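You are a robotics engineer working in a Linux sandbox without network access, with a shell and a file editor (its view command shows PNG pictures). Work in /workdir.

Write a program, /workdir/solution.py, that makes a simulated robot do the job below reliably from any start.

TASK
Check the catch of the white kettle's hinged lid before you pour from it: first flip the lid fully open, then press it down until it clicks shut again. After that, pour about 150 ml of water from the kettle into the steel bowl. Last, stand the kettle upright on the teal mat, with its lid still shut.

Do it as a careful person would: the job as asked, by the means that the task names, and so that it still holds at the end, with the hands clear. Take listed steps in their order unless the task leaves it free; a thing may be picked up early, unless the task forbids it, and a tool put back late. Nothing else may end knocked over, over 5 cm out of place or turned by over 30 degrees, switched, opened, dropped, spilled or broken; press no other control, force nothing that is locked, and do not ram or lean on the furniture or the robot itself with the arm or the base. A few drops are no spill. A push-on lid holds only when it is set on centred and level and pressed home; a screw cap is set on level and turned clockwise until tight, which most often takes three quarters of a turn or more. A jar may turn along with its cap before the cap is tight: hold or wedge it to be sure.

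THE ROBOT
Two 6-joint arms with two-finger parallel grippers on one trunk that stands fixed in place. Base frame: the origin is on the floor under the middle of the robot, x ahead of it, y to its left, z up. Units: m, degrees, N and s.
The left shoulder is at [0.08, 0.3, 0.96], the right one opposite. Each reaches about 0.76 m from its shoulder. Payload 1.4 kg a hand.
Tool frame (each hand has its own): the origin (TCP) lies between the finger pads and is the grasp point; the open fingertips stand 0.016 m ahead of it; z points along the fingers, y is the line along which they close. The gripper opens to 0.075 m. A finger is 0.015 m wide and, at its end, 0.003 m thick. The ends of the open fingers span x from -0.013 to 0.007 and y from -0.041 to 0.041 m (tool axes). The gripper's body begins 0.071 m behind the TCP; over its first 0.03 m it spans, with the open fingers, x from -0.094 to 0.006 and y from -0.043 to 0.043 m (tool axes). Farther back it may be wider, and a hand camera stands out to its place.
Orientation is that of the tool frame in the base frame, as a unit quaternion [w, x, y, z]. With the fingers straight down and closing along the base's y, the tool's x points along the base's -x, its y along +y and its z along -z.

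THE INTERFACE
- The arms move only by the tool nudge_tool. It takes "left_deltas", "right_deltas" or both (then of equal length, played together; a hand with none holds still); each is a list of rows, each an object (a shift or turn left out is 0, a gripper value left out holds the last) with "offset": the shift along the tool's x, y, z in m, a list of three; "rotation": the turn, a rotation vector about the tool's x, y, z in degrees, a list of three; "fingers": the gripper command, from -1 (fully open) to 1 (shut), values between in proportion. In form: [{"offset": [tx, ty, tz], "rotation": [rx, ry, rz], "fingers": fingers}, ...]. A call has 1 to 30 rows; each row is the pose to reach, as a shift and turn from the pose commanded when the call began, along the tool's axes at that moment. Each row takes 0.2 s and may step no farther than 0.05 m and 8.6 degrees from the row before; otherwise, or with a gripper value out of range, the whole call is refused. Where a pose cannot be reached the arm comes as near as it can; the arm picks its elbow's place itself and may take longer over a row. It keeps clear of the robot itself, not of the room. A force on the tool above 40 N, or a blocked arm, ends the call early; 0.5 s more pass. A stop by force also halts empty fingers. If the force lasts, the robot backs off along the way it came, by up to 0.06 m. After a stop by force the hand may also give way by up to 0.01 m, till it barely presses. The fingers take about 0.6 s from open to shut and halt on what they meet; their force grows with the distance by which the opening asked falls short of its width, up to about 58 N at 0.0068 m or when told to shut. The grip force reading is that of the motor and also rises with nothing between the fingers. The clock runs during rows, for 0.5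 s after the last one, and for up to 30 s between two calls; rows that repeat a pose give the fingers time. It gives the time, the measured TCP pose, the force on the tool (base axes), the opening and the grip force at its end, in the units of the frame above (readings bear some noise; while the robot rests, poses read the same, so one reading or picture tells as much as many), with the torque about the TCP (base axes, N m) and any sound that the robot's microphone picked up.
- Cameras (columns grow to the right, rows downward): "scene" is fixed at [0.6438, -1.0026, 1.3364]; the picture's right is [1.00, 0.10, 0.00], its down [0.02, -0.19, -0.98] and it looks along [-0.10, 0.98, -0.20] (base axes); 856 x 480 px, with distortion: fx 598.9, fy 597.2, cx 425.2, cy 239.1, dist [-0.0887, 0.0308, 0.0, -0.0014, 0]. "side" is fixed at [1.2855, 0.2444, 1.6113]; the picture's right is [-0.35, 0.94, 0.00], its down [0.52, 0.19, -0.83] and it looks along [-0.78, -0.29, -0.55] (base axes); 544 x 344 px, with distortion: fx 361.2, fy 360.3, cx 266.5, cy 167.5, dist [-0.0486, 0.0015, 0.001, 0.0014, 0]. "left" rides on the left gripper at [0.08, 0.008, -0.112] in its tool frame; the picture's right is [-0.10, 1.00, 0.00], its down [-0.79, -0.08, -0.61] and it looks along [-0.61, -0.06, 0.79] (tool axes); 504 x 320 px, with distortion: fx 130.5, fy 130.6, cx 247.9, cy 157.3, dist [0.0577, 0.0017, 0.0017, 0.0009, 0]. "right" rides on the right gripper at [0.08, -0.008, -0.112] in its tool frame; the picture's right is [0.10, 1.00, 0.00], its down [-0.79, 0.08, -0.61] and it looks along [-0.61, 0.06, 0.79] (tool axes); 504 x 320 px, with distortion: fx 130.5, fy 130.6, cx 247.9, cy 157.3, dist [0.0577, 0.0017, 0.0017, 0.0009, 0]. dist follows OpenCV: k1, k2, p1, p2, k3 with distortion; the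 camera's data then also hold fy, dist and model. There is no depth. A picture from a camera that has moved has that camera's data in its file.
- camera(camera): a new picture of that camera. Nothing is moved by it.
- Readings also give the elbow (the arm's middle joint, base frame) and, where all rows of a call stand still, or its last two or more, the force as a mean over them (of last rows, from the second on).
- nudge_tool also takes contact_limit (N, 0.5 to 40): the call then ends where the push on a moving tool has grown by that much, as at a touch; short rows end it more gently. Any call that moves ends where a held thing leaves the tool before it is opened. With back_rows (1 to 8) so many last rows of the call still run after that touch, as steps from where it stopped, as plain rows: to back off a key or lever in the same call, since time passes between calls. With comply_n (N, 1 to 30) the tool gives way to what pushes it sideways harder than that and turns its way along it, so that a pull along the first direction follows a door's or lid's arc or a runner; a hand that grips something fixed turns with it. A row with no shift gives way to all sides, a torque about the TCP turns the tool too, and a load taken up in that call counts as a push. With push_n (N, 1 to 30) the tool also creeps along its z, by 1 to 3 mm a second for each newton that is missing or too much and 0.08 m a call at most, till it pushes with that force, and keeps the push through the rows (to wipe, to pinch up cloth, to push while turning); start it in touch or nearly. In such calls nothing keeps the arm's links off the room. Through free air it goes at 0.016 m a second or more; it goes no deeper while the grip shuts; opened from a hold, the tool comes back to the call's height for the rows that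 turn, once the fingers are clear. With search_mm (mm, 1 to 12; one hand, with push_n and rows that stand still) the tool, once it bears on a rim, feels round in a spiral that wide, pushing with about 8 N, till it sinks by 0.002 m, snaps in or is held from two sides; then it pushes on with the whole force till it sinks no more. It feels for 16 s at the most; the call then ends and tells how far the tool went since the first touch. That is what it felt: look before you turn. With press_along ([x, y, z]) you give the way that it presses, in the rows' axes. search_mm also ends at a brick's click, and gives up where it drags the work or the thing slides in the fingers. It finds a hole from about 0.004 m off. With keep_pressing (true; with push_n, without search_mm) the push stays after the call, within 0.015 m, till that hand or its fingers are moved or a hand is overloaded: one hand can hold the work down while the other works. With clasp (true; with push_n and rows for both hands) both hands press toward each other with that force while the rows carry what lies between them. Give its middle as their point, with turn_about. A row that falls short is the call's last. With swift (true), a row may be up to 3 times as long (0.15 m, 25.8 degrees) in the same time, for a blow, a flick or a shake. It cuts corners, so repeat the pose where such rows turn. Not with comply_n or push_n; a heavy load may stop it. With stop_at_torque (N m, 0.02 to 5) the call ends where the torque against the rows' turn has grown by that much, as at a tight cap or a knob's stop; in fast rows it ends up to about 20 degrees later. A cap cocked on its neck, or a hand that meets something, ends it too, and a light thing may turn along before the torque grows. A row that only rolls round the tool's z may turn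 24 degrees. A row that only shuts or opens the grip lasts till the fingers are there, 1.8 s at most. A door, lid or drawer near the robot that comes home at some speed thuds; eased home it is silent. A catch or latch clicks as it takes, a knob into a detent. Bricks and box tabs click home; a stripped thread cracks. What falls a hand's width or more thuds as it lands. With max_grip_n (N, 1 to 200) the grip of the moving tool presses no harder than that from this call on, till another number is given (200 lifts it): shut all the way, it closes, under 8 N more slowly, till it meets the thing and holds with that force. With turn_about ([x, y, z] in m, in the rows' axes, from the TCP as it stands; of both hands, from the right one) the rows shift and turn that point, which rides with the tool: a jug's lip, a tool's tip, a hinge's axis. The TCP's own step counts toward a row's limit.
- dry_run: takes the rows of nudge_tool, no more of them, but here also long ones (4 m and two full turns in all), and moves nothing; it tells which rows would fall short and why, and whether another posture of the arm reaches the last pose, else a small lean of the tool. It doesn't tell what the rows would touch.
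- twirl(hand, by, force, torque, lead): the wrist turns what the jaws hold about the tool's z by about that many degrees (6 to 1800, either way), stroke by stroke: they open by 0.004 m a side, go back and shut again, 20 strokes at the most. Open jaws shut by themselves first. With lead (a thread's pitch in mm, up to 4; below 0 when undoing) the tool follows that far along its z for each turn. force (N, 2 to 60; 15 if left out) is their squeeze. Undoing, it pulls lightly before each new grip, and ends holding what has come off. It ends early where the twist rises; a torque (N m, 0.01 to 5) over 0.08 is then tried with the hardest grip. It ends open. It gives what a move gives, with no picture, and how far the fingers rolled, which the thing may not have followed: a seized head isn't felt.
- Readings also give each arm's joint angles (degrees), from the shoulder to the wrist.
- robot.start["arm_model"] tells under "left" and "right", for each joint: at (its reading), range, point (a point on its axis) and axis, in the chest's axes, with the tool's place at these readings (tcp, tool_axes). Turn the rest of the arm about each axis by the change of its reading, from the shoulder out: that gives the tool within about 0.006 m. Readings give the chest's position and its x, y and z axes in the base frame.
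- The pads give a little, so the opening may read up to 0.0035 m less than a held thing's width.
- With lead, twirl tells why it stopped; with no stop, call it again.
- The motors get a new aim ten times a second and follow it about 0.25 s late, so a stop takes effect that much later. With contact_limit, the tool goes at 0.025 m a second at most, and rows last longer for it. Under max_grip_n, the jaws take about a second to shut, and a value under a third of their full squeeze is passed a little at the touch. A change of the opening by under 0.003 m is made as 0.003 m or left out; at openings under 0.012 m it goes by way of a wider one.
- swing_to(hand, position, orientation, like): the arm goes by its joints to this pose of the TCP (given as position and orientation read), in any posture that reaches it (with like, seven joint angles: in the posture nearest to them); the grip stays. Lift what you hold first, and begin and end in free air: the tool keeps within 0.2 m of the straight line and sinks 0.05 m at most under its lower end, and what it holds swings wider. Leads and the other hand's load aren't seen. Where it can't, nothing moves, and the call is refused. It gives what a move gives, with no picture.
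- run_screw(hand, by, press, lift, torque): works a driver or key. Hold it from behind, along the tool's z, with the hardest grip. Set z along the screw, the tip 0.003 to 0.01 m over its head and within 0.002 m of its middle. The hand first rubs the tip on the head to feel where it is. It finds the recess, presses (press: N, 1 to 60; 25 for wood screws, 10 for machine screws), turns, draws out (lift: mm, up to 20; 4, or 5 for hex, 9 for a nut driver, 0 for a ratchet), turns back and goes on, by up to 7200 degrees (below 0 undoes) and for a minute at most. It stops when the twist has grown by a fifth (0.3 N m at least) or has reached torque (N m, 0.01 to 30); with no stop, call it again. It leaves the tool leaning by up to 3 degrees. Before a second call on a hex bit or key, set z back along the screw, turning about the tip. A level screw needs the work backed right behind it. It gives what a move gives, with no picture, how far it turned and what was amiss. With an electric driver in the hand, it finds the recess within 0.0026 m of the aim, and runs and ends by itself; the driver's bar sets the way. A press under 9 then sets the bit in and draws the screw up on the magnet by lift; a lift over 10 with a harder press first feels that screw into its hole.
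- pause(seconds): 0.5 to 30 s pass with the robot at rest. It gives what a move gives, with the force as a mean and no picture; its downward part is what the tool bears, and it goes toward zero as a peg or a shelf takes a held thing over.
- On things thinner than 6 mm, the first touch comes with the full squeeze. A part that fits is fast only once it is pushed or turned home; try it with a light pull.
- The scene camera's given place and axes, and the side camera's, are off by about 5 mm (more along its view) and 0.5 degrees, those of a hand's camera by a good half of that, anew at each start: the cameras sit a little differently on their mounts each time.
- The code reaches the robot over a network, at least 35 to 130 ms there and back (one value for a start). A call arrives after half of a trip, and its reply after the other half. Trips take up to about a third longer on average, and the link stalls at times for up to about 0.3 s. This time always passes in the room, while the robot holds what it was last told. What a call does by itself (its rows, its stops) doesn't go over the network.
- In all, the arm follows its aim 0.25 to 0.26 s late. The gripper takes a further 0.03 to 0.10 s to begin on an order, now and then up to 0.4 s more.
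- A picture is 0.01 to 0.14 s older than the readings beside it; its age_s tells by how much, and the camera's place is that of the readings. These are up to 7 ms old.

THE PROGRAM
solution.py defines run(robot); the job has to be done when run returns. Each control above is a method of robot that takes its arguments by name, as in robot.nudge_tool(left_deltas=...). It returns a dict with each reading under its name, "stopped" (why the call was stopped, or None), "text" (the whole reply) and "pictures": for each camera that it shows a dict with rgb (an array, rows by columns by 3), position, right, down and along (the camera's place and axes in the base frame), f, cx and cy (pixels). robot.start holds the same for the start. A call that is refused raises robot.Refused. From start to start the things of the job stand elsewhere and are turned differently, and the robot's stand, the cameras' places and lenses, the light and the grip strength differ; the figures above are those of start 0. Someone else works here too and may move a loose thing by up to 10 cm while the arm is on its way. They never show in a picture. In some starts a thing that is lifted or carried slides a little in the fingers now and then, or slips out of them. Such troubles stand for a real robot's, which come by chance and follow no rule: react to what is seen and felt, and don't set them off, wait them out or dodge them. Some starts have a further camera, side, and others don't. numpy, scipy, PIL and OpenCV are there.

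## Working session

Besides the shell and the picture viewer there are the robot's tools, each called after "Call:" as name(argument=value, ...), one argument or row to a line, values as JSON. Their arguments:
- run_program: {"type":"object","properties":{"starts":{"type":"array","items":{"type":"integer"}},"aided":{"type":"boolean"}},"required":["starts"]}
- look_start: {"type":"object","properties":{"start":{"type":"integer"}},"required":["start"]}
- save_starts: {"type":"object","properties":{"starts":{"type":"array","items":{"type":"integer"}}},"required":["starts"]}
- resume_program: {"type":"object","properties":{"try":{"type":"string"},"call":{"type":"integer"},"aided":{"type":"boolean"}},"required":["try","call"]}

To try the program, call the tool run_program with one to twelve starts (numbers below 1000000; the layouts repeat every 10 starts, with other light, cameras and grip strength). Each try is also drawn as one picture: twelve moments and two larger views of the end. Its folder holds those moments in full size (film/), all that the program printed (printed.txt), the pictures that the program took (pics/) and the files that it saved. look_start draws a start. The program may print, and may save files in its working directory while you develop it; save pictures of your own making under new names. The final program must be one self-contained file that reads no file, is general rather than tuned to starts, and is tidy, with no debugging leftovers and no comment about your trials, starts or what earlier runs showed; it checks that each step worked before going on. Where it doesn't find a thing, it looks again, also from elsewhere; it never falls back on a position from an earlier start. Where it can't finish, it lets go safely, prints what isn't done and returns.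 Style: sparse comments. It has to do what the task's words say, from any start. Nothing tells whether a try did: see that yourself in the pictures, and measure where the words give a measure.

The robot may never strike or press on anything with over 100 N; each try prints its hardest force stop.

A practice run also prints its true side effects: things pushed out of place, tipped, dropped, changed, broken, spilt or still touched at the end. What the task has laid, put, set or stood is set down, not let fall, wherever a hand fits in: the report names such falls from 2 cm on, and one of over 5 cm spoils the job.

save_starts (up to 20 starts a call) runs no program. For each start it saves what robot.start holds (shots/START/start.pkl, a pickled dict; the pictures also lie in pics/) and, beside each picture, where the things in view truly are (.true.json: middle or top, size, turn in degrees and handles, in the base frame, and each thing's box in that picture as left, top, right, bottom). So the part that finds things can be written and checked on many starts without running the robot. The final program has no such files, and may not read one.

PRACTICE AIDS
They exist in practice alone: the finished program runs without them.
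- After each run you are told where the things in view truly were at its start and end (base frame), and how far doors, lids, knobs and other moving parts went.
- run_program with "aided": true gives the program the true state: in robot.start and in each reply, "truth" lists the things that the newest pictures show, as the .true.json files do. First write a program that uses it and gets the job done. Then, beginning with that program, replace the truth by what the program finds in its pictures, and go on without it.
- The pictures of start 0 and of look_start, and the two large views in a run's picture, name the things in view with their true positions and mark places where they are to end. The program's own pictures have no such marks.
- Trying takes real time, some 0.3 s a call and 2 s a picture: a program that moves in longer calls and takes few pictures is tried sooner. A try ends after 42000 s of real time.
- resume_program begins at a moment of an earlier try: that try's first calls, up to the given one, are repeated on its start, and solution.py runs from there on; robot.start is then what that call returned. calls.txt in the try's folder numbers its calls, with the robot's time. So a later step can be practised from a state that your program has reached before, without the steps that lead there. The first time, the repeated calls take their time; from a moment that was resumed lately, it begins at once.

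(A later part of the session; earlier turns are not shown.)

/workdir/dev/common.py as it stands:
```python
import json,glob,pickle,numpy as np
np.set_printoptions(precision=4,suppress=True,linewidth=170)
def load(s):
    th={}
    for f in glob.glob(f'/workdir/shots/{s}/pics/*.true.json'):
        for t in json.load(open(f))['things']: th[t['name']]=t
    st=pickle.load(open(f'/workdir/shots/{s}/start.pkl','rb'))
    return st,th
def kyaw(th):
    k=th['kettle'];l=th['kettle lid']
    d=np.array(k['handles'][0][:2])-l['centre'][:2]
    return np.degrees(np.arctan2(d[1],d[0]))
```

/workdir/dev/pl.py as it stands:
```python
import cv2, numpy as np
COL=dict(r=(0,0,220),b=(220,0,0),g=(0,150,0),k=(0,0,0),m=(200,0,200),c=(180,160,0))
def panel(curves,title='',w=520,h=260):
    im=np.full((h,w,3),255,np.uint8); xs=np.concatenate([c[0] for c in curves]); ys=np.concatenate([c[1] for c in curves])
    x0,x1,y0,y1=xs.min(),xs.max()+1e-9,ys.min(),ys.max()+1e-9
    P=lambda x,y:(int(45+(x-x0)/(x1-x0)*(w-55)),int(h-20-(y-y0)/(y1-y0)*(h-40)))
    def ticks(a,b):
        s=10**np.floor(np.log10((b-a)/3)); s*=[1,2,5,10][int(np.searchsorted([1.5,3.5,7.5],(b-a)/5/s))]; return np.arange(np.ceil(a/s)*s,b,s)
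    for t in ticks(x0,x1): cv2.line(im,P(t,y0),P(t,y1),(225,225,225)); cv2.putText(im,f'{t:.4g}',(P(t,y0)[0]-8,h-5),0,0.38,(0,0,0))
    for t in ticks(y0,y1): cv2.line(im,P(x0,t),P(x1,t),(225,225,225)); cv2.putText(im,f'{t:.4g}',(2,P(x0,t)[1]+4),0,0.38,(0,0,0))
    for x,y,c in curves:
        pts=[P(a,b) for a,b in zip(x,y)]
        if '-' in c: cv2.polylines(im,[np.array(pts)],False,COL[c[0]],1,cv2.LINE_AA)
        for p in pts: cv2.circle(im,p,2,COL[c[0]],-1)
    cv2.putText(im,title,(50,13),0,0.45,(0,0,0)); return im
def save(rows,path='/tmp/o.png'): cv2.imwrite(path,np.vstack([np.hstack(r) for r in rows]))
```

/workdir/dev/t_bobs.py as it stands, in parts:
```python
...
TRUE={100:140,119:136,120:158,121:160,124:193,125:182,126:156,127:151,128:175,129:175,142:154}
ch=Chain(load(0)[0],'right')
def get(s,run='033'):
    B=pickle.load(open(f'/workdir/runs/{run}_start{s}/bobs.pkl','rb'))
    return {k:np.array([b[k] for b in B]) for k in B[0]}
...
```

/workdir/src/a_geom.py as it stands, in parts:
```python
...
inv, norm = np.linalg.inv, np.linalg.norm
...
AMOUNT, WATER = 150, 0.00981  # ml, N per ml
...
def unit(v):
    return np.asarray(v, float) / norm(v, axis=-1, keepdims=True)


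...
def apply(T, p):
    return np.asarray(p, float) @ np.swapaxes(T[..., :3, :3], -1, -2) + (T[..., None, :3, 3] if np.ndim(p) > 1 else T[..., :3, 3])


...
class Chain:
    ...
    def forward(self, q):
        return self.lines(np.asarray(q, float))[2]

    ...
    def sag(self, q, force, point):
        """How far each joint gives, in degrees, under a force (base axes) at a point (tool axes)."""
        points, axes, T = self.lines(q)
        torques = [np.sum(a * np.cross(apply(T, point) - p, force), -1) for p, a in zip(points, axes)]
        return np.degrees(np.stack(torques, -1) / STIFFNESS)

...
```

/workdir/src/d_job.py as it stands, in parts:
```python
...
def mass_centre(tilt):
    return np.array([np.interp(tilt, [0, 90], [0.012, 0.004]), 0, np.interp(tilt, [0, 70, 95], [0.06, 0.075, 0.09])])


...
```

View /tmp/o.png

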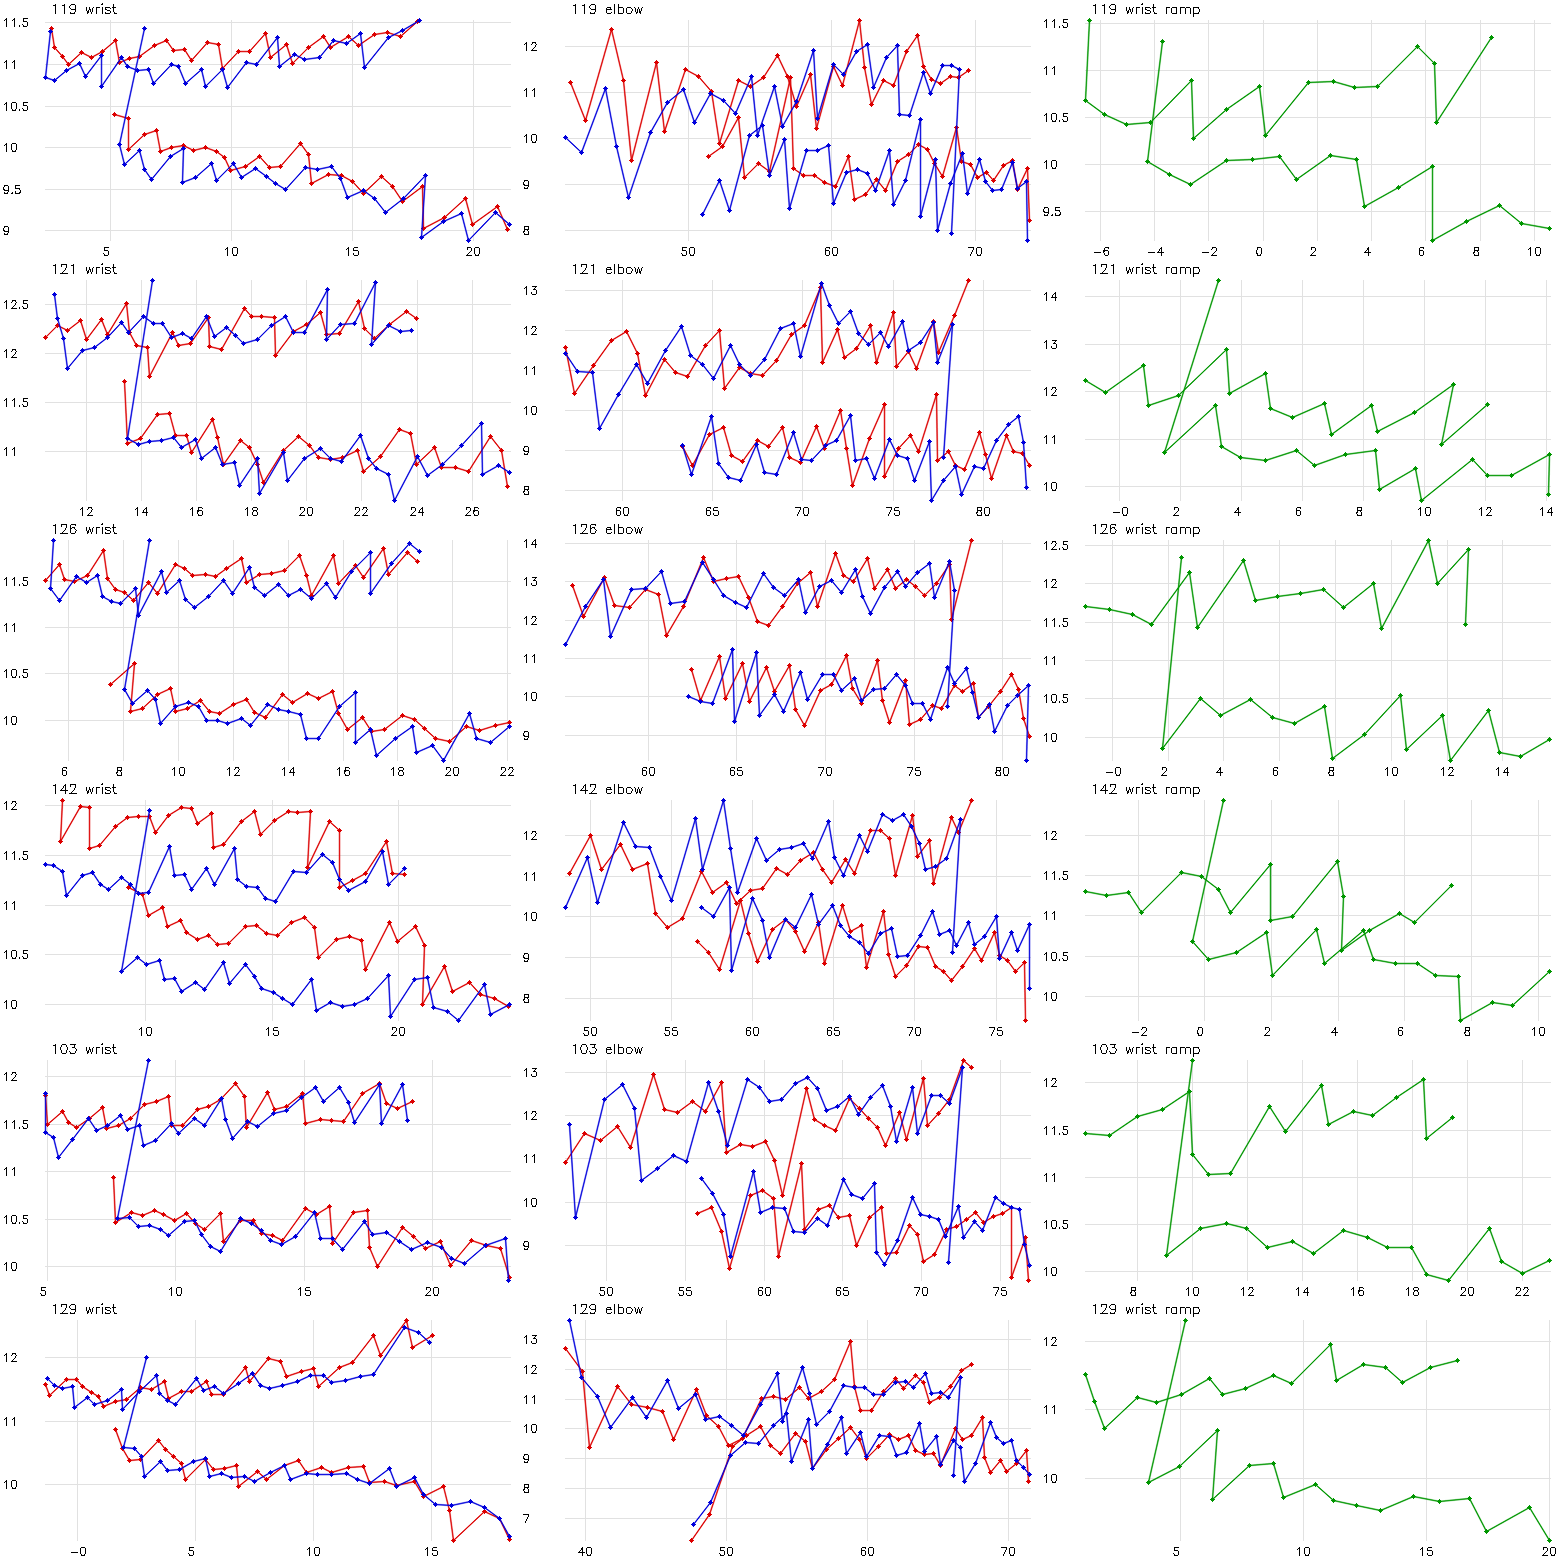

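```bash
cd /workdir/dev; grep "grip r" ../runs/038_start142/log.txt | cut -c1-150 | tail -3; cat > t_fric2.py <<'E'
from t_bobs import *
import warnings; warnings.simplefilter('ignore')
np.set_printoptions(precision=3)
for s in [119,121,126,103,129,142]:
    D=get(s,'038'); q=D['q']; lag=q-D['cmd']; err=D['error'][0]
    lev=np.array([ch.sag(qq+err,-Z,apply(inv(h),mass_centre(t)))[3] for qq,h,t in zip(q,D['held'],D['tilt'])]); L=lag[:,3]/lev
    dc=np.diff(D['cmd'],axis=0,prepend=D['cmd'][:1]); dq=np.diff(q,axis=0,prepend=q[:1]); dt=np.diff(D['t'],prepend=0)
    ok=(np.abs(dc[:,3])<6)&(np.abs(np.roll(dc,1,0)[:,3])<6); ok[:3]=False
    print(s,'dt',np.unique(dt[ok].round(1),return_counts=True))
    for name,k in (('sweep',ok&(D['tag']<2)),('ramp',ok&(D['tag']==2))):
        base=[np.ones(len(L)),D['t']-D['t'][k].mean(),q[:,3]-q[k,3].mean()]
        for nm,ex in (('side',[D['side']]),('side,dc4',[D['side'],dc[:,3]]),('side,dc4,dt*side',[D['side'],dc[:,3],D['side']*(dt-0.9)])):
            A=np.column_stack(base+ex)[k]; c=np.linalg.lstsq(A,L[k],rcond=None)[0]; r=L[k]-A@c
            print('   ',name,nm,c,'sd',r.std().round(3),'lag1',np.corrcoef(r[1:],r[:-1])[0,1].round(2),'dc',dc[k&(D['side']==1)].mean(0).round(1),dc[k&(D['side']==-1)].mean(0).round(1)) 
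E
python3 t_fric2.py
```

```text
[  34.5    78 #36]   grip r 0.68 0.0213 held [ 0.127 -0.006  0.089] [ 0.07 -0.96 -0.26] com [ 0.0069 -0.1186 -0.0115] K [0.452 0.203 1.054] up [-0.00 
[  44.2   103 #49]   grip r 0.59 0.0213 held [ 0.127 -0.005  0.089] [ 0.08 -0.96 -0.26] com [ 0.0063 -0.1192 -0.0116] K [0.460 0.074 1.111] up [ 0.24 
[ 164.2   385 #187]   grip r 0.69 0.0199 held [ 0.127 -0.004  0.100] [ 0.15 -0.98 -0.12] com [ 0.0180 -0.1182 -0.0195] K [0.447 0.078 1.095] up [ 0.38
119 dt (array([0.8, 0.9, 1. ]), array([50, 98,  1]))
    sweep side [10.382 -0.003 -0.009 -0.679] sd 0.2 lag1 -0.58 dc [ 0.   2.5 -7.4  4.9  0.   0. ] [ 0.  -2.3  6.8 -4.5  0.   0. ]
    sweep side,dc4 [10.455 -0.003 -0.006  0.792 -0.315] sd 0.132 lag1 -0.12 dc [ 0.   2.5 -7.4  4.9  0.   0. ] [ 0.  -2.3  6.8 -4.5  0.   0. ]
    sweep side,dc4,dt*side [10.455 -0.003 -0.006  0.799 -0.316  0.05 ] sd 0.132 lag1 -0.12 dc [ 0.   2.5 -7.4  4.9  0.   0. ] [ 0.  -2.3  6.8 -4.5  0.   0. ]
    ramp side [10.247 -0.451  0.833 -1.727] sd 0.183 lag1 -0.96 dc [-0.1  2.  -6.5  4.4 -0.2  0.8] [-0.1 -1.7  5.2 -3.6 -0.2  0.8]
    ramp side,dc4 [10.469 -0.412  0.761  0.387 -0.502] sd 0.023 lag1 0.18 dc [-0.1  2.  -6.5  4.4 -0.2  0.8] [-0.1 -1.7  5.2 -3.6 -0.2  0.8]
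    ramp side,dc4,dt*side [10.474 -0.41   0.756  0.42  -0.507  0.197] sd 0.022 lag1 0.1 dc [-0.1  2.  -6.5  4.4 -0.2  0.8] [-0.1 -1.7  5.2 -3.6 -0.2  0.8]
121 dt (array([0.8, 0.9, 1. ]), array([140,  24,   1]))
    sweep side [11.608 -0.001  0.001 -0.633] sd 0.17 lag1 -0.08 dc [ 0.   2.  -6.4  4.4  0.   0. ] [ 0.  -1.9  5.8 -3.9  0.   0. ]
    sweep side,dc4 [11.647 -0.001  0.002  0.153 -0.19 ] sd 0.16 lag1 0.03 dc [ 0.   2.  -6.4  4.4  0.   0. ] [ 0.  -1.9  5.8 -3.9  0.   0. ]
    sweep side,dc4,dt*side [11.645 -0.001  0.002  0.116 -0.185 -0.208] sd 0.159 lag1 0.03 dc [ 0.   2.  -6.4  4.4  0.   0. ] [ 0.  -1.9  5.8 -3.9  0.   0. ]
    ramp side [11.152 -0.531  1.036 -2.022] sd 0.144 lag1 0.02 dc [-0.1  1.5 -5.6  4.  -0.2  0.7] [-0.1 -1.5  4.7 -3.4 -0.2  0.7]
    ramp side,dc4 [11.332 -0.572  1.12  -0.046 -0.567] sd 0.101 lag1 0.8 dc [-0.1  1.5 -5.6  4.  -0.2  0.7] [-0.1 -1.5  4.7 -3.4 -0.2  0.7]
    ramp side,dc4,dt*side [11.339 -0.559  1.092  0.177 -0.587  1.184] sd 0.098 lag1 0.74 dc [-0.1  1.5 -5.6  4.  -0.2  0.7] [-0.1 -1.5  4.7 -3.4 -0.2  0.7]
126 dt (array([0.8, 0.9, 1. , 1.1]), array([  2, 132,  27,   4]))
    sweep side [10.772 -0.002  0.002 -0.75 ] sd 0.168 lag1 -0.25 dc [ 0.   2.1 -6.5  4.4  0.   0. ] [ 0.  -1.9  5.9 -4.   0.   0. ]
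    sweep side,dc4 [10.835 -0.002  0.003  0.512 -0.3  ] sd 0.137 lag1 0.07 dc [ 0.   2.1 -6.5  4.4  0.   0. ] [ 0.  -1.9  5.9 -4.   0.   0. ]
    sweep side,dc4,dt*side [10.836 -0.002  0.003  0.533 -0.307  0.222] sd 0.137 lag1 0.08 dc [ 0.   2.1 -6.5  4.4  0.   0. ] [ 0.  -1.9  5.9 -4.   0.   0. ]
    ramp side [10.987 -0.432  0.943 -2.166] sd 0.177 lag1 -0.4 dc [-0.1  1.7 -6.2  4.3 -0.1  0.7] [-0.1 -1.8  5.2 -3.6 -0.2  0.7]
    ramp side,dc4 [11.154 -0.461  1.004 -0.201 -0.517] sd 0.104 lag1 0.65 dc [-0.1  1.7 -6.2  4.3 -0.1  0.7] [-0.1 -1.8  5.2 -3.6 -0.2  0.7]
    ramp side,dc4,dt*side [11.142 -0.477  1.039 -0.315 -0.499 -0.489] sd 0.103 lag1 0.67 dc [-0.1  1.7 -6.2  4.3 -0.1  0.7] [-0.1 -1.8  5.2 -3.6 -0.2  0.7]
103 dt (array([0.8, 0.9, 1.1]), array([ 51, 113,   1]))
    sweep side [10.974 -0.001  0.003 -0.632] sd 0.169 lag1 -0.25 dc [ 0.   2.4 -7.2  4.8  0.   0. ] [ 0.  -2.2  6.6 -4.3  0.   0. ]
    sweep side,dc4 [11.023 -0.001  0.004  0.351 -0.216] sd 0.133 lag1 0.19 dc [ 0.   2.4 -7.2  4.8  0.   0. ] [ 0.  -2.2  6.6 -4.3  0.   0. ]
    sweep side,dc4,dt*side [11.024 -0.002  0.005  0.413 -0.227  0.426] sd 0.132 lag1 0.19 dc [ 0.   2.4 -7.2  4.8  0.   0. ] [ 0.  -2.2  6.6 -4.3  0.   0. ]
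    ramp side [10.921 -0.183  0.388 -1.289] sd 0.209 lag1 -0.51 dc [-0.1  2.4 -7.3  4.7 -0.3  0.7] [-0.1 -2.2  6.  -4.  -0.3  0.7]
    ramp side,dc4 [11.097 -0.41   0.871  0.18  -0.511] sd 0.068 lag1 0.43 dc [-0.1  2.4 -7.3  4.7 -0.3  0.7] [-0.1 -2.2  6.  -4.  -0.3  0.7]
    ramp side,dc4,dt*side [11.093 -0.411  0.874  0.201 -0.516  0.196] sd 0.067 lag1 0.46 dc [-0.1  2.4 -7.3  4.7 -0.3  0.7] [-0.1 -2.2  6.  -4.  -0.3  0.7]
129 dt (array([0.8, 0.9]), array([58, 71]))
    sweep side [10.885 -0.001  0.002 -0.651] sd 0.171 lag1 -0.16 dc [ 0.   2.4 -7.4  4.9  0.   0. ] [ 0.  -2.2  6.7 -4.5  0.   0. ]
    sweep side,dc4 [10.94  -0.001  0.004  0.474 -0.24 ] sd 0.135 lag1 0.28 dc [ 0.   2.4 -7.4  4.9  0.   0. ] [ 0.  -2.2  6.7 -4.5  0.   0. ]
    sweep side,dc4,dt*side [10.958 -0.001  0.004  0.637 -0.265  1.012] sd 0.127 lag1 0.17 dc [ 0.   2.4 -7.4  4.9  0.   0. ] [ 0.  -2.2  6.7 -4.5  0.   0. ]
    ramp side [10.617 -0.386  0.707 -1.826] sd 0.238 lag1 -0.94 dc [-0.1  2.4 -7.5  4.9 -0.2  0.8] [-0.1 -2.1  6.1 -4.1 -0.2  0.8]
    ramp side,dc4 [10.829 -0.441  0.808  0.282 -0.503] sd 0.039 lag1 0.6 dc [-0.1  2.4 -7.5  4.9 -0.2  0.8] [-0.1 -2.1  6.1 -4.1 -0.2  0.8]
    ramp side,dc4,dt*side [10.832 -0.442  0.81   0.305 -0.507  0.198] sd 0.037 lag1 0.54 dc [-0.1  2.4 -7.5  4.9 -0.2  0.8] [-0.1 -2.1  6.1 -4.1 -0.2  0.8]
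142 dt (array([0.8, 0.9, 1. , 1.1]), array([ 62, 101,   1,   1]))
    sweep side [10.934 -0.008  0.004 -0.574] sd 0.184 lag1 0.22 dc [ 0.   2.3 -7.   4.7  0.   0. ] [ 0.  -2.1  6.4 -4.3  0.   0. ]
    sweep side,dc4 [10.962 -0.008  0.005 -0.018 -0.124] sd 0.176 lag1 0.34 dc [ 0.   2.3 -7.   4.7  0.   0. ] [ 0.  -2.1  6.4 -4.3  0.   0. ]
    sweep side,dc4,dt*side [10.962 -0.008  0.005 -0.027 -0.123 -0.07 ] sd 0.176 lag1 0.34 dc [ 0.   2.3 -7.   4.7  0.   0. ] [ 0.  -2.1  6.4 -4.3  0.   0. ]
    ramp side [10.782 -0.317  0.8   -1.652] sd 0.131 lag1 -0.66 dc [-0.1  1.6 -5.9  4.1 -0.1  0.7] [-0.1 -1.5  4.9 -3.6 -0.1  0.7]
    ramp side,dc4 [10.921 -0.358  0.908  0.199 -0.525] sd 0.054 lag1 0.62 dc [-0.1  1.6 -5.9  4.1 -0.1  0.7] [-0.1 -1.5  4.9 -3.6 -0.1  0.7]
    ramp side,dc4,dt*side [10.924 -0.362  0.917  0.163 -0.522 -0.2  ] sd 0.053 lag1 0.58 dc [-0.1  1.6 -5.9  4.1 -0.1  0.7] [-0.1 -1.5  4.9 -3.6 -0.1  0.7]
```

```bash
cd /workdir/dev; cat > t_wet.py <<'E'
from t_bobs import *
from pl import *
import warnings; warnings.simplefilter('ignore')
def prep(s,run='033'):
    D=get(s,run); q=D['q']; err=D['error'][0]; n=len(q)
    D['dc']=np.diff(D['cmd'],axis=0,prepend=D['cmd'][:1]); gap=np.r_[True,np.abs(np.diff(D['tilt']))>5]
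    for i in np.where(gap)[0]: D['dc'][i]=D['cmd'][i]-D['cmd'][min(i+1,n-1)] if D['tilt'][i]<70 else np.nan
    D['lev']=np.array([ch.sag(qq+err,-Z,apply(inv(h),mass_centre(t)))[3] for qq,h,t in zip(q,D['held'],D['tilt'])])
    D['L']=(q-D['cmd'])[:,3]/D['lev']
    # lever per metre along the pour direction
    D['sens']=np.array([(lambda K:ch.sag(qq+err,-Z,apply(inv(h),mass_centre(t)+K[:3,:3].T@unit(K[:3,2]*[1,1,0])*0.001))[3])(ch.forward(qq+err)@inv(h)) for qq,h,t in zip(q,D['held'],D['tilt'])])/D['lev']-1
    return D
if __name__=='__main__':
    P=[]; R=[]
    for s in TRUE:
        D=prep(s); L=D['L']; sd=D['side']; dc=D['dc'][:,3]; C=[]
        for beta,c in ((0,'r-'),(-0.28,'b-')):
            y=L-beta*dc; a=(y[:10]*sd[:10]).mean(); y=(y[:10].mean()-(y-a*sd))/WATER; k=np.isfinite(y); C.append((np.arange(len(y))[k],y[k],c))
        C.append((np.arange(len(y)),(D['tilt']-80)*10,'g-')); P.append(panel(C,f"{s} true {TRUE[s]} sens {D['sens'][0]*1e3:.1f} {D['sens'][25]*1e3:.1f} dc {dc[:2].round(1)} {dc[24:26].round(1)}",h=340))
        k=(np.arange(len(L))>=10)&(np.arange(len(L))<30)&(D['tilt']<81)
        y=L-L[:10].mean()-(L[:10]*sd[:10]).mean()*sd; d=dc-(dc[:10]*sd[:10]).mean()*sd
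        R.append(np.column_stack([y,d,D['sens']*11*(D['tilt']-D['tilt'][:10].mean()),D['tilt']-D['tilt'][:10].mean(),D['dc'][:,5],D['dc'][:,5]*D['sens']*100])[k])
    R=np.vstack(R)
    for cols in ([1],[1,2],[1,2,3],[1,2,3,4,5]):
        c=np.linalg.lstsq(R[:,cols],R[:,0],rcond=None)[0]; print(cols,c.round(4).tolist(),R[:,0].std(),R[:,0].mean(),(R[:,0]-R[:,cols]@c).std())
    P.append(P[0]*0+255); save([P[i:i+3] for i in range(0,12,3)])
E
python3 t_wet.py
```

```text
[1] [-0.2315] 0.2548386770183586 0.11106554481080848 0.2425876282737398
[1, 2] [-0.1525, -0.2332] 0.2548386770183586 0.11106554481080848 0.23940025901730852
[1, 2, 3] [-0.1954, -0.2478, -0.0033] 0.2548386770183586 0.11106554481080848 0.23873595105828754
[1, 2, 3, 4, 5] [-0.232, -0.0357, 0.0029, -0.0622, -0.1654] 0.2548386770183586 0.11106554481080848 0.23735822661714526
```

View /tmp/o.png

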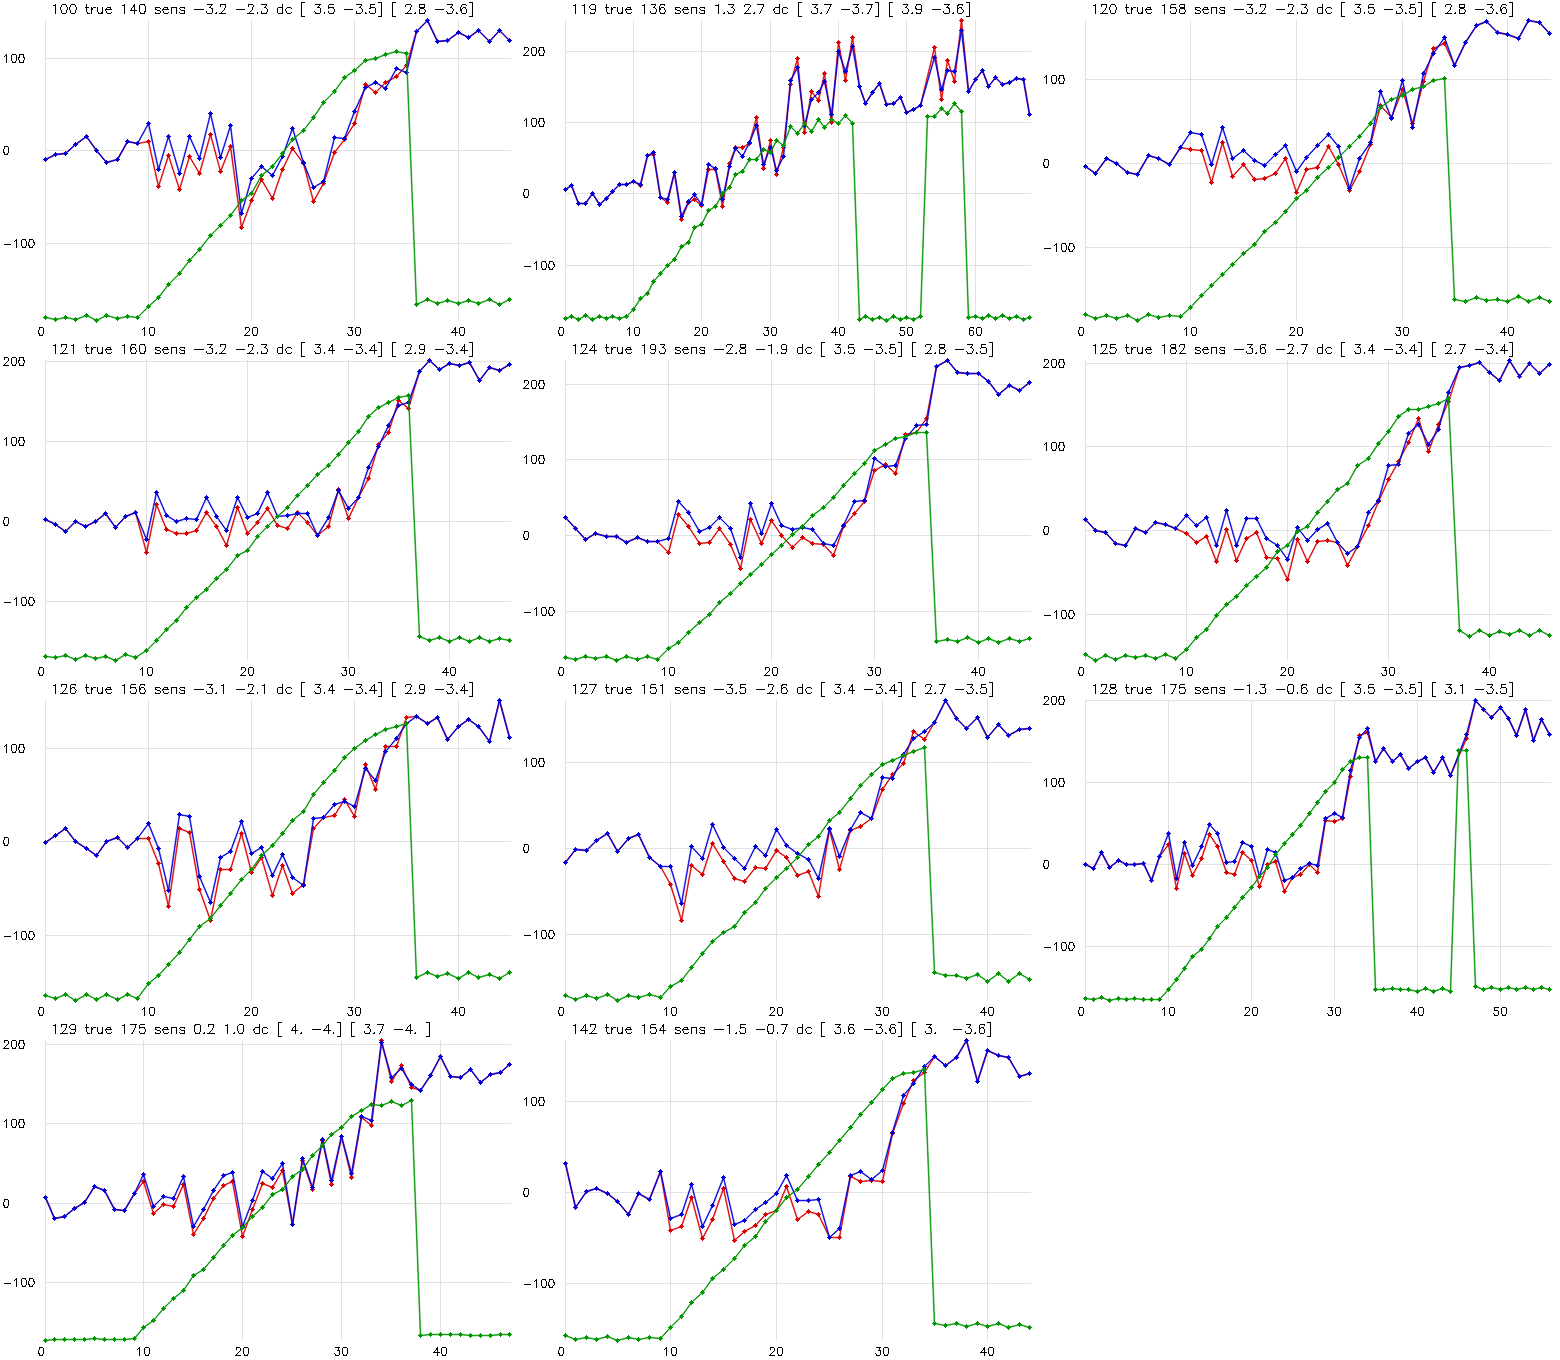

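```bash
cd /workdir/dev; cat > t_law.py <<'E'
from t_wet import *
from scipy.optimize import least_squares
DD={s:prep(s) for s in TRUE}
for s,D in DD.items():
    y=D['L']+0.23*np.nan_to_num(D['dc'][:,3]); a=(y[:10]*D['side'][:10]).mean(); D['y']=(y[:10].mean()-(y-a*D['side']))/WATER
    D['y'][~np.isfinite(D['dc'][:,3])]=np.nan
def sim(D,on,slope,rate,n):
    P=0*on; out=[]; th=D['tilt']; prev=th[0]
    for t,dt in zip(th,D['seconds']):
        if prev-t>5: path=[(prev,0.45),(prev-3,0.15)]
        elif t-prev>5: path=[(t-3,0.9),(t-2,0.4),(t,0.4)]
        else: path=[(prev,dt-0.45),(t,0.45)]
        for x,d in path:
            for _ in range(4):
                ex=np.maximum(slope*(x-on)-P,0); P=P+np.minimum(ex,rate*(ex/50)**n*d/4)
        out.append(P); prev=t
    return np.array(out)
ON=np.arange(76,95,0.1)
def cost(slope,rate,n,usetrue=True,detail=False):
    tot=0; R=[]
    for s,D in DD.items():
        P=sim(D,ON,slope,rate,n); k=np.isfinite(D['y']); w=np.where(D['tilt']<68,1/15,1/25)[k]**2
        r=D['y'][k,None]-P[k]; r=r-(w@r)/w.sum(); c=w@r**2
        if usetrue: c=c+((P[-1]-TRUE[s])/9)**2
        i=np.argmin(c); tot+=c[i]; R.append((s,ON[i],P[-1,i],TRUE[s],P[:,i]))
    return R if detail else tot
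if __name__=='__main__':
  for n in (1,1.5):
    print('n',n)
    for slope in (14,17,20,24,28,34,42): print(slope,[round(cost(slope,r,n)) for r in (5,8,12,18,27,40,60,90,200)])
E
python3 t_law.py
```

```text
n 1
14 [1186, 783, 726, 716, 735, 774, 821, 864, 930]
17 [818, 686, 654, 646, 660, 688, 723, 756, 810]
20 [706, 650, 628, 623, 632, 655, 683, 708, 750]
24 [669, 636, 628, 628, 635, 650, 668, 686, 717]
28 [657, 645, 646, 650, 655, 665, 677, 690, 712]
34 [667, 674, 686, 693, 694, 702, 709, 717, 732]
42 [696, 722, 744, 754, 757, 761, 771, 781, 791]
n 1.5
14 [815, 728, 724, 733, 752, 777, 807, 837, 891]
17 [672, 655, 654, 661, 675, 694, 717, 740, 782]
20 [638, 630, 630, 635, 646, 661, 679, 697, 729]
24 [631, 629, 633, 637, 644, 654, 666, 679, 702]
28 [644, 648, 652, 656, 660, 667, 675, 684, 701]
34 [679, 689, 693, 695, 697, 702, 708, 714, 725]
42 [734, 748, 755, 758, 761, 766, 773, 779, 788]
```

```bash
cd /workdir/dev; cat > t_law2.py <<'E'
from t_law import *
for slope,rate,n in ((21,18,1),(21,10,1.5),(28,8,1)):
    R=cost(slope,rate,n,False,True); print(slope,rate,n,[(r[0],round(r[1],1),round(r[2]),r[3]) for r in R]); e=np.array([r[2]-r[3] for r in R]); print('   ',e.mean(),e.std())
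R=cost(21,18,1,True,True); P=[]
for s,on,pf,tr,p in R:
    D=DD[s]; k=np.isfinite(D['y']); x=np.arange(len(p))
    P.append(panel([(x[k],D['y'][k],'b-'),(x,p,'r-'),(x,np.maximum(21*(D['tilt']-on),0),'g-')],f'{s} true {tr} onset {on:.1f} W {D["L"][:10].mean():.2f}',h=340))
P.append(P[0]*0+255); save([P[i:i+3] for i in range(0,12,3)])
E
python3 t_law2.py
```

```text
21 18 1 [(100, np.float64(83.6), 127, 140), (119, np.float64(84.0), 158, 136), (120, np.float64(81.7), 146, 158), (121, np.float64(85.1), 184, 160), (124, np.float64(82.9), 195, 193), (125, np.float64(85.0), 190, 182), (126, np.float64(85.0), 132, 156), (127, np.float64(82.8), 152, 151), (128, np.float64(84.8), 162, 175), (129, np.float64(84.4), 158, 175), (142, np.float64(84.6), 150, 154)]
    -2.531338692637158 14.724594529602586
21 10 1.5 [(100, np.float64(82.5), 127, 140), (119, np.float64(83.2), 156, 136), (120, np.float64(80.6), 146, 158), (121, np.float64(84.0), 184, 160), (124, np.float64(81.8), 195, 193), (125, np.float64(84.0), 188, 182), (126, np.float64(83.9), 132, 156), (127, np.float64(81.7), 151, 151), (128, np.float64(83.7), 163, 175), (129, np.float64(83.2), 160, 175), (142, np.float64(83.6), 148, 154)]
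    -2.725855404001843 14.210476346664471
28 8 1 [(100, np.float64(83.2), 126, 140), (119, np.float64(84.7), 161, 136), (120, np.float64(81.1), 148, 158), (121, np.float64(84.4), 186, 160), (124, np.float64(82.3), 199, 193), (125, np.float64(84.4), 193, 182), (126, np.float64(84.5), 133, 156), (127, np.float64(82.2), 152, 151), (128, np.float64(84.3), 170, 175), (129, np.float64(84.1), 161, 175), (142, np.float64(83.9), 150, 154)]
    -0.08280820948555666 15.108188473613616
```

View /tmp/o.png

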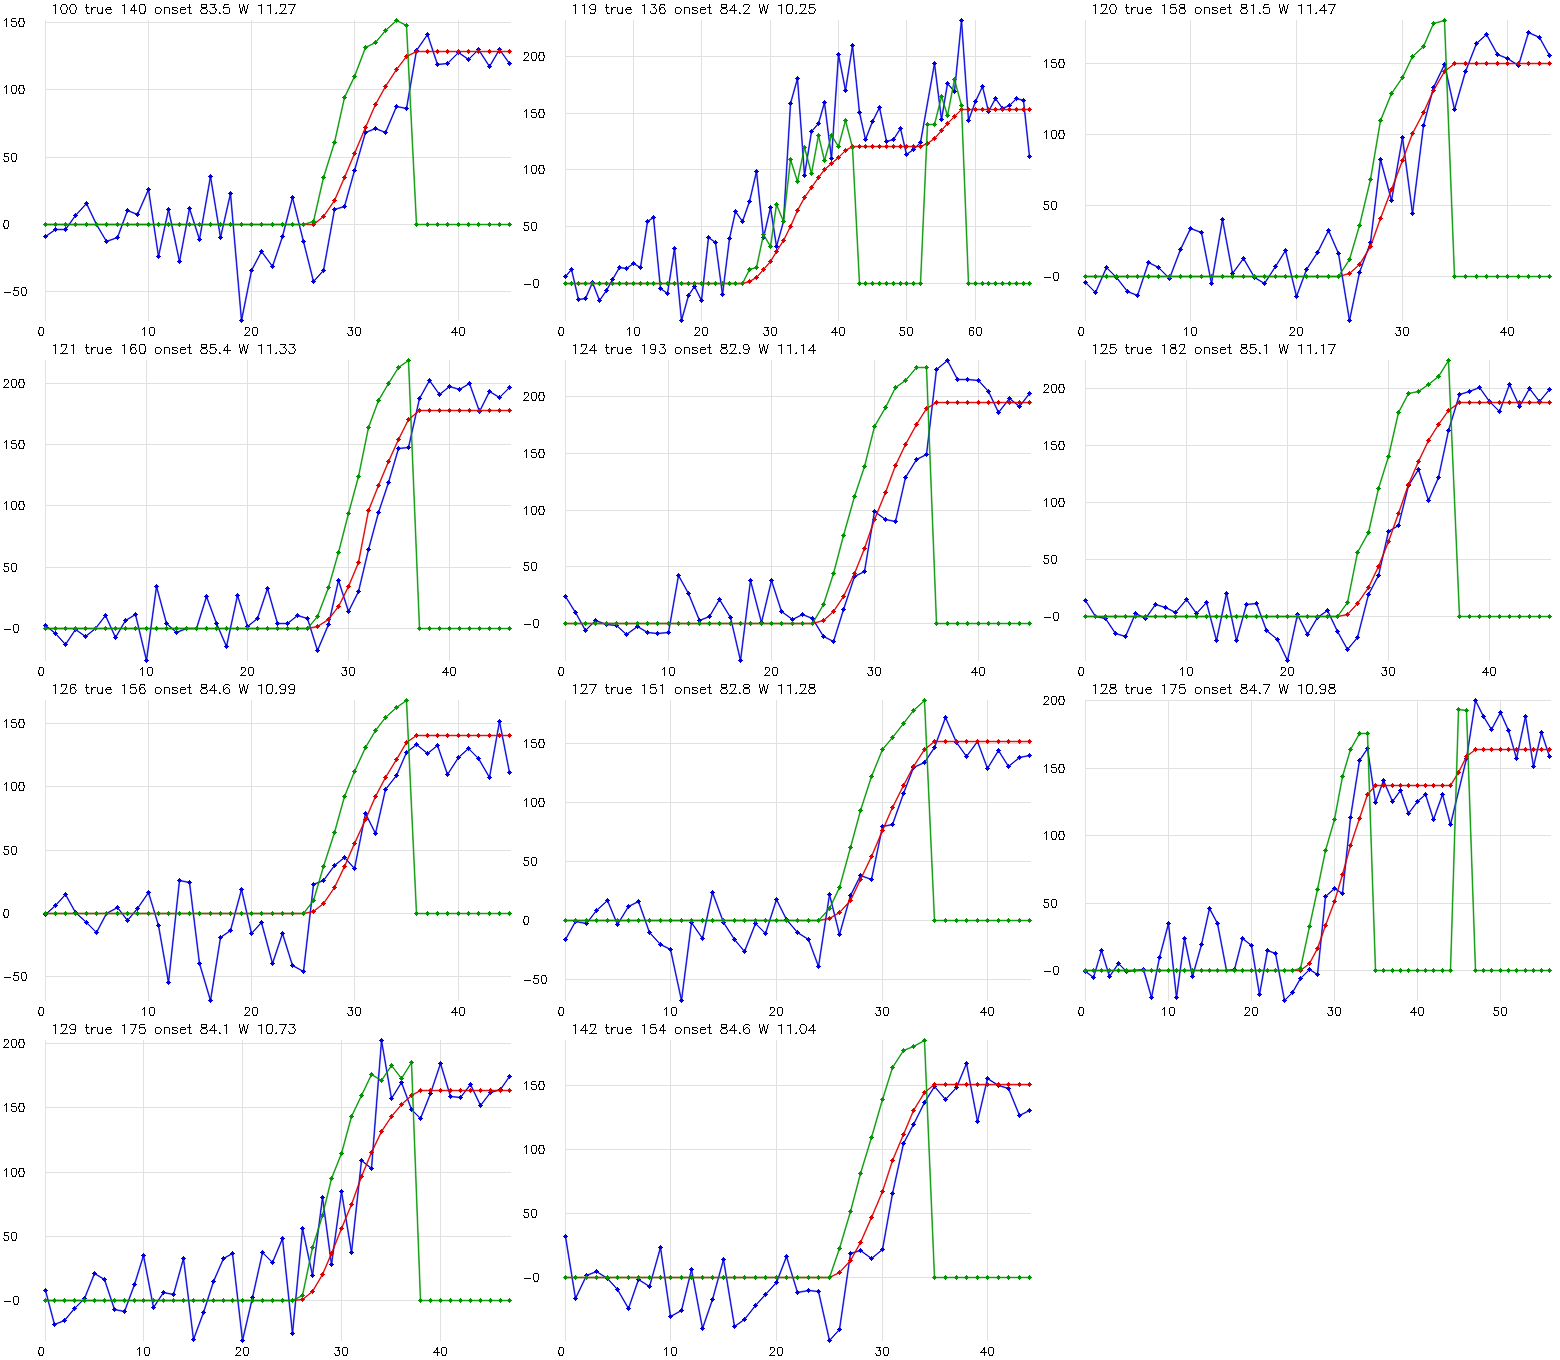

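```bash
cd /workdir/dev; cat > t_law3.py <<'E'
from t_law import *
import t_law
for s,D in DD.items(): D['y0']=D['y'].copy()
def feats(D,p):
    u=D['tilt']-D['tilt'][:10].mean(); S=-D['sens']*11/WATER   # ml per mm forward
    ramp=(np.abs(np.nan_to_num(D['dc'][:,5]))>0.3)*1.0
    return np.column_stack([S*u/25,S*(u/25)**2,S*p/150,u/25,p/150,np.nan_to_num(D['dc'][:,3]+0.0)-np.abs(D['dc'][0,3])*D['side']])
def go(cols,par,usetrue):
    for s,D in DD.items(): D['y']=D['y0'].copy()
    for it in range(12):
        R=cost(*par,usetrue,True); A=[]; b=[]
        for s,on,pf,tr,p in R:
            D=DD[s]; k=np.isfinite(D['y0']); w=np.where(D['tilt']<68,1/15,1/25)[k]
            F=feats(D,p)[k][:,cols]; r=(D['y0']-p)[k]; F=F-(w**2@F)/(w@w); r=r-(w**2@r)/(w@w); A.append(F*w[:,None]); b.append(r*w)
        c=np.linalg.lstsq(np.vstack(A),np.concatenate(b),rcond=None)[0]
        for s,on,pf,tr,p in R: DD[s]['y']=DD[s]['y0']-feats(DD[s],p)[:,cols]@c
    tot=cost(*par,usetrue); R=cost(*par,False,True); e=np.array([r[2]-r[3] for r in R])
    print(cols,par,'c',c.round(1),'cost',round(tot),'err',e.round(),e.mean().round(1),e.std().round(1),'on',np.array([r[1] for r in R]).round(1))
if __name__=='__main__':
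  for cols in ([0],[1],[0,1],[1,2],[1,3],[1,2,3],[0,1,2,3,4,5]):
    go(cols,(21,18,1),True)
  for par in ((17,18,1),(17,30,1),(21,12,1),(21,30,1),(21,50,1),(25,12,1),(25,18,1),(25,30,1),(21,18,1.5),(30,18,1)): go([1,3],par,True)
E
python3 t_law3.py
```

```text
[0] (21, 18, 1) c [-7.8] cost 553 err [-13.  17. -10.  26.   4.  12. -22.   3. -13. -17.  -6.] -1.8 14.6 on [83.6 84.2 81.6 85.  82.8 84.8 84.9 82.7 84.8 84.4 84.7]
[1] (21, 18, 1) c [-7.5] cost 549 err [-13.  15. -10.  28.   4.  12. -22.   3. -13. -19.  -4.] -1.8 14.9 on [83.6 84.3 81.6 84.9 82.8 84.8 84.9 82.7 84.8 84.5 84.6]
[0, 1] (21, 18, 1) c [-0.9 -6.7] cost 549 err [-13.  15. -10.  28.   4.  12. -22.   3. -13. -19.  -4.] -1.8 14.9 on [83.6 84.3 81.6 84.9 82.8 84.8 84.9 82.7 84.8 84.5 84.6]
[1, 2] (21, 18, 1) c [-7.5 -0.2] cost 549 err [-11.  15.  -8.  28.   6.  14. -20.   5. -13. -19.  -4.] -0.7 14.7 on [83.5 84.3 81.5 84.9 82.7 84.7 84.8 82.6 84.8 84.5 84.6]
[1, 3] (21, 18, 1) c [-8.3  6.7] cost 541 err [-13.  15. -10.  26.   4.  12. -22.   3. -13. -19.  -6.] -2.2 14.5 on [83.6 84.3 81.6 85.  82.8 84.8 84.9 82.7 84.8 84.5 84.7]
[1, 2, 3] (21, 18, 1) c [-8.2  0.6  7.1] cost 541 err [-13.  15. -12.  24.   2.   8. -24.   1. -13. -19.  -6.] -3.5 14.1 on [83.6 84.3 81.7 85.1 82.9 85.  85.  82.8 84.8 84.5 84.7]
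[0, 1, 2, 3, 4, 5] (21, 18, 1) c [-0.8 -7.4  1.7  7.6 -5.   1.3] cost 539 err [-13.  22. -10.  26.   4.  10. -22.   1. -11. -13.  -4.] -1.1 14.4 on [83.6 84.  81.6 85.  82.8 84.9 84.9 82.8 84.7 84.2 84.6]
[1, 3] (17, 18, 1) c [-8.8  0.2] cost 551 err [-13.  12. -10.  25.   1.  10. -21.   3. -16. -21.  -6.] -3.3 14.1 on [82.1 82.8 79.9 82.9 80.7 82.7 83.3 80.9 83.1 82.8 83. ]
[1, 3] (17, 30, 1) c [-8.8 -2.2] cost 563 err [-15.  10. -10.  26.   1.   8. -21.   3. -20. -22.  -7.] -4.2 14.5 on [82.9 83.3 80.8 84.  81.7 83.8 84.1 81.9 84.2 83.5 84.1]
[1, 3] (21, 12, 1) c [-8.6  6.9] cost 537 err [-12.  15.  -9.  26.   3.  11. -22.   2.  -9. -18.  -5.] -1.7 14.1 on [82.6 83.9 80.4 83.6 81.5 83.5 83.9 81.5 83.6 83.5 83.4]
[1, 3] (21, 30, 1) c [-8.4  4.8] cost 553 err [-12.  15.  -9.  26.   3.  11. -22.   3. -17. -21.  -6.] -2.7 14.9 on [84.2 84.7 82.4 86.1 83.8 85.8 85.7 83.6 85.8 85.2 85.7]
[1, 3] (21, 50, 1) c [-8.9  1.9] cost 570 err [-14.  13.  -9.  27.   0.  10. -21.   2. -20. -22.  -7.] -3.6 15.0 on [84.5 85.2 82.8 86.6 84.3 86.3 86.  84.1 86.3 85.5 86.2]
[1, 3] (25, 12, 1) c [-8.4 11.5] cost 542 err [-12.  16.  -9.  27.   4.  11. -21.   3.  -8. -18.  -3.] -0.8 14.2 on [83.7 85.  81.7 85.1 83.1 85.1 85.  82.8 84.9 84.8 84.6]
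[1, 3] (25, 18, 1) c [-8.1 11.3] cost 550 err [-13.  17. -10.  27.   5.  13. -22.   4. -11. -19.  -3.] -1.2 14.9 on [84.6 85.4 82.8 86.4 84.3 86.3 86.  83.9 86.  85.7 85.8]
[1, 3] (25, 30, 1) c [-8.1  9.7] cost 562 err [-13.  17. -10.  26.   3.  11. -24.   3. -14. -19.  -4.] -2.3 15.0 on [85.2 85.8 83.6 87.5 85.3 87.3 86.8 84.8 86.9 86.3 86.8]
[1, 3] (21, 18, 1.5) c [-8.5  5.3] cost 549 err [-12.  14.  -9.  27.   3.  11. -22.   3. -16. -20.  -6.] -2.5 14.8 on [83.4 84.1 81.5 85.1 82.9 84.9 84.8 82.7 84.9 84.4 84.8]
[1, 3] (30, 18, 1) c [-7.8 15.6] cost 570 err [-13.  20.  -8.  28.   5.  11. -24.   1.  -7. -19.  -3.] -0.8 15.2 on [85.5 86.3 83.8 87.7 85.7 87.7 87.  85.1 87.  86.8 86.9]
```

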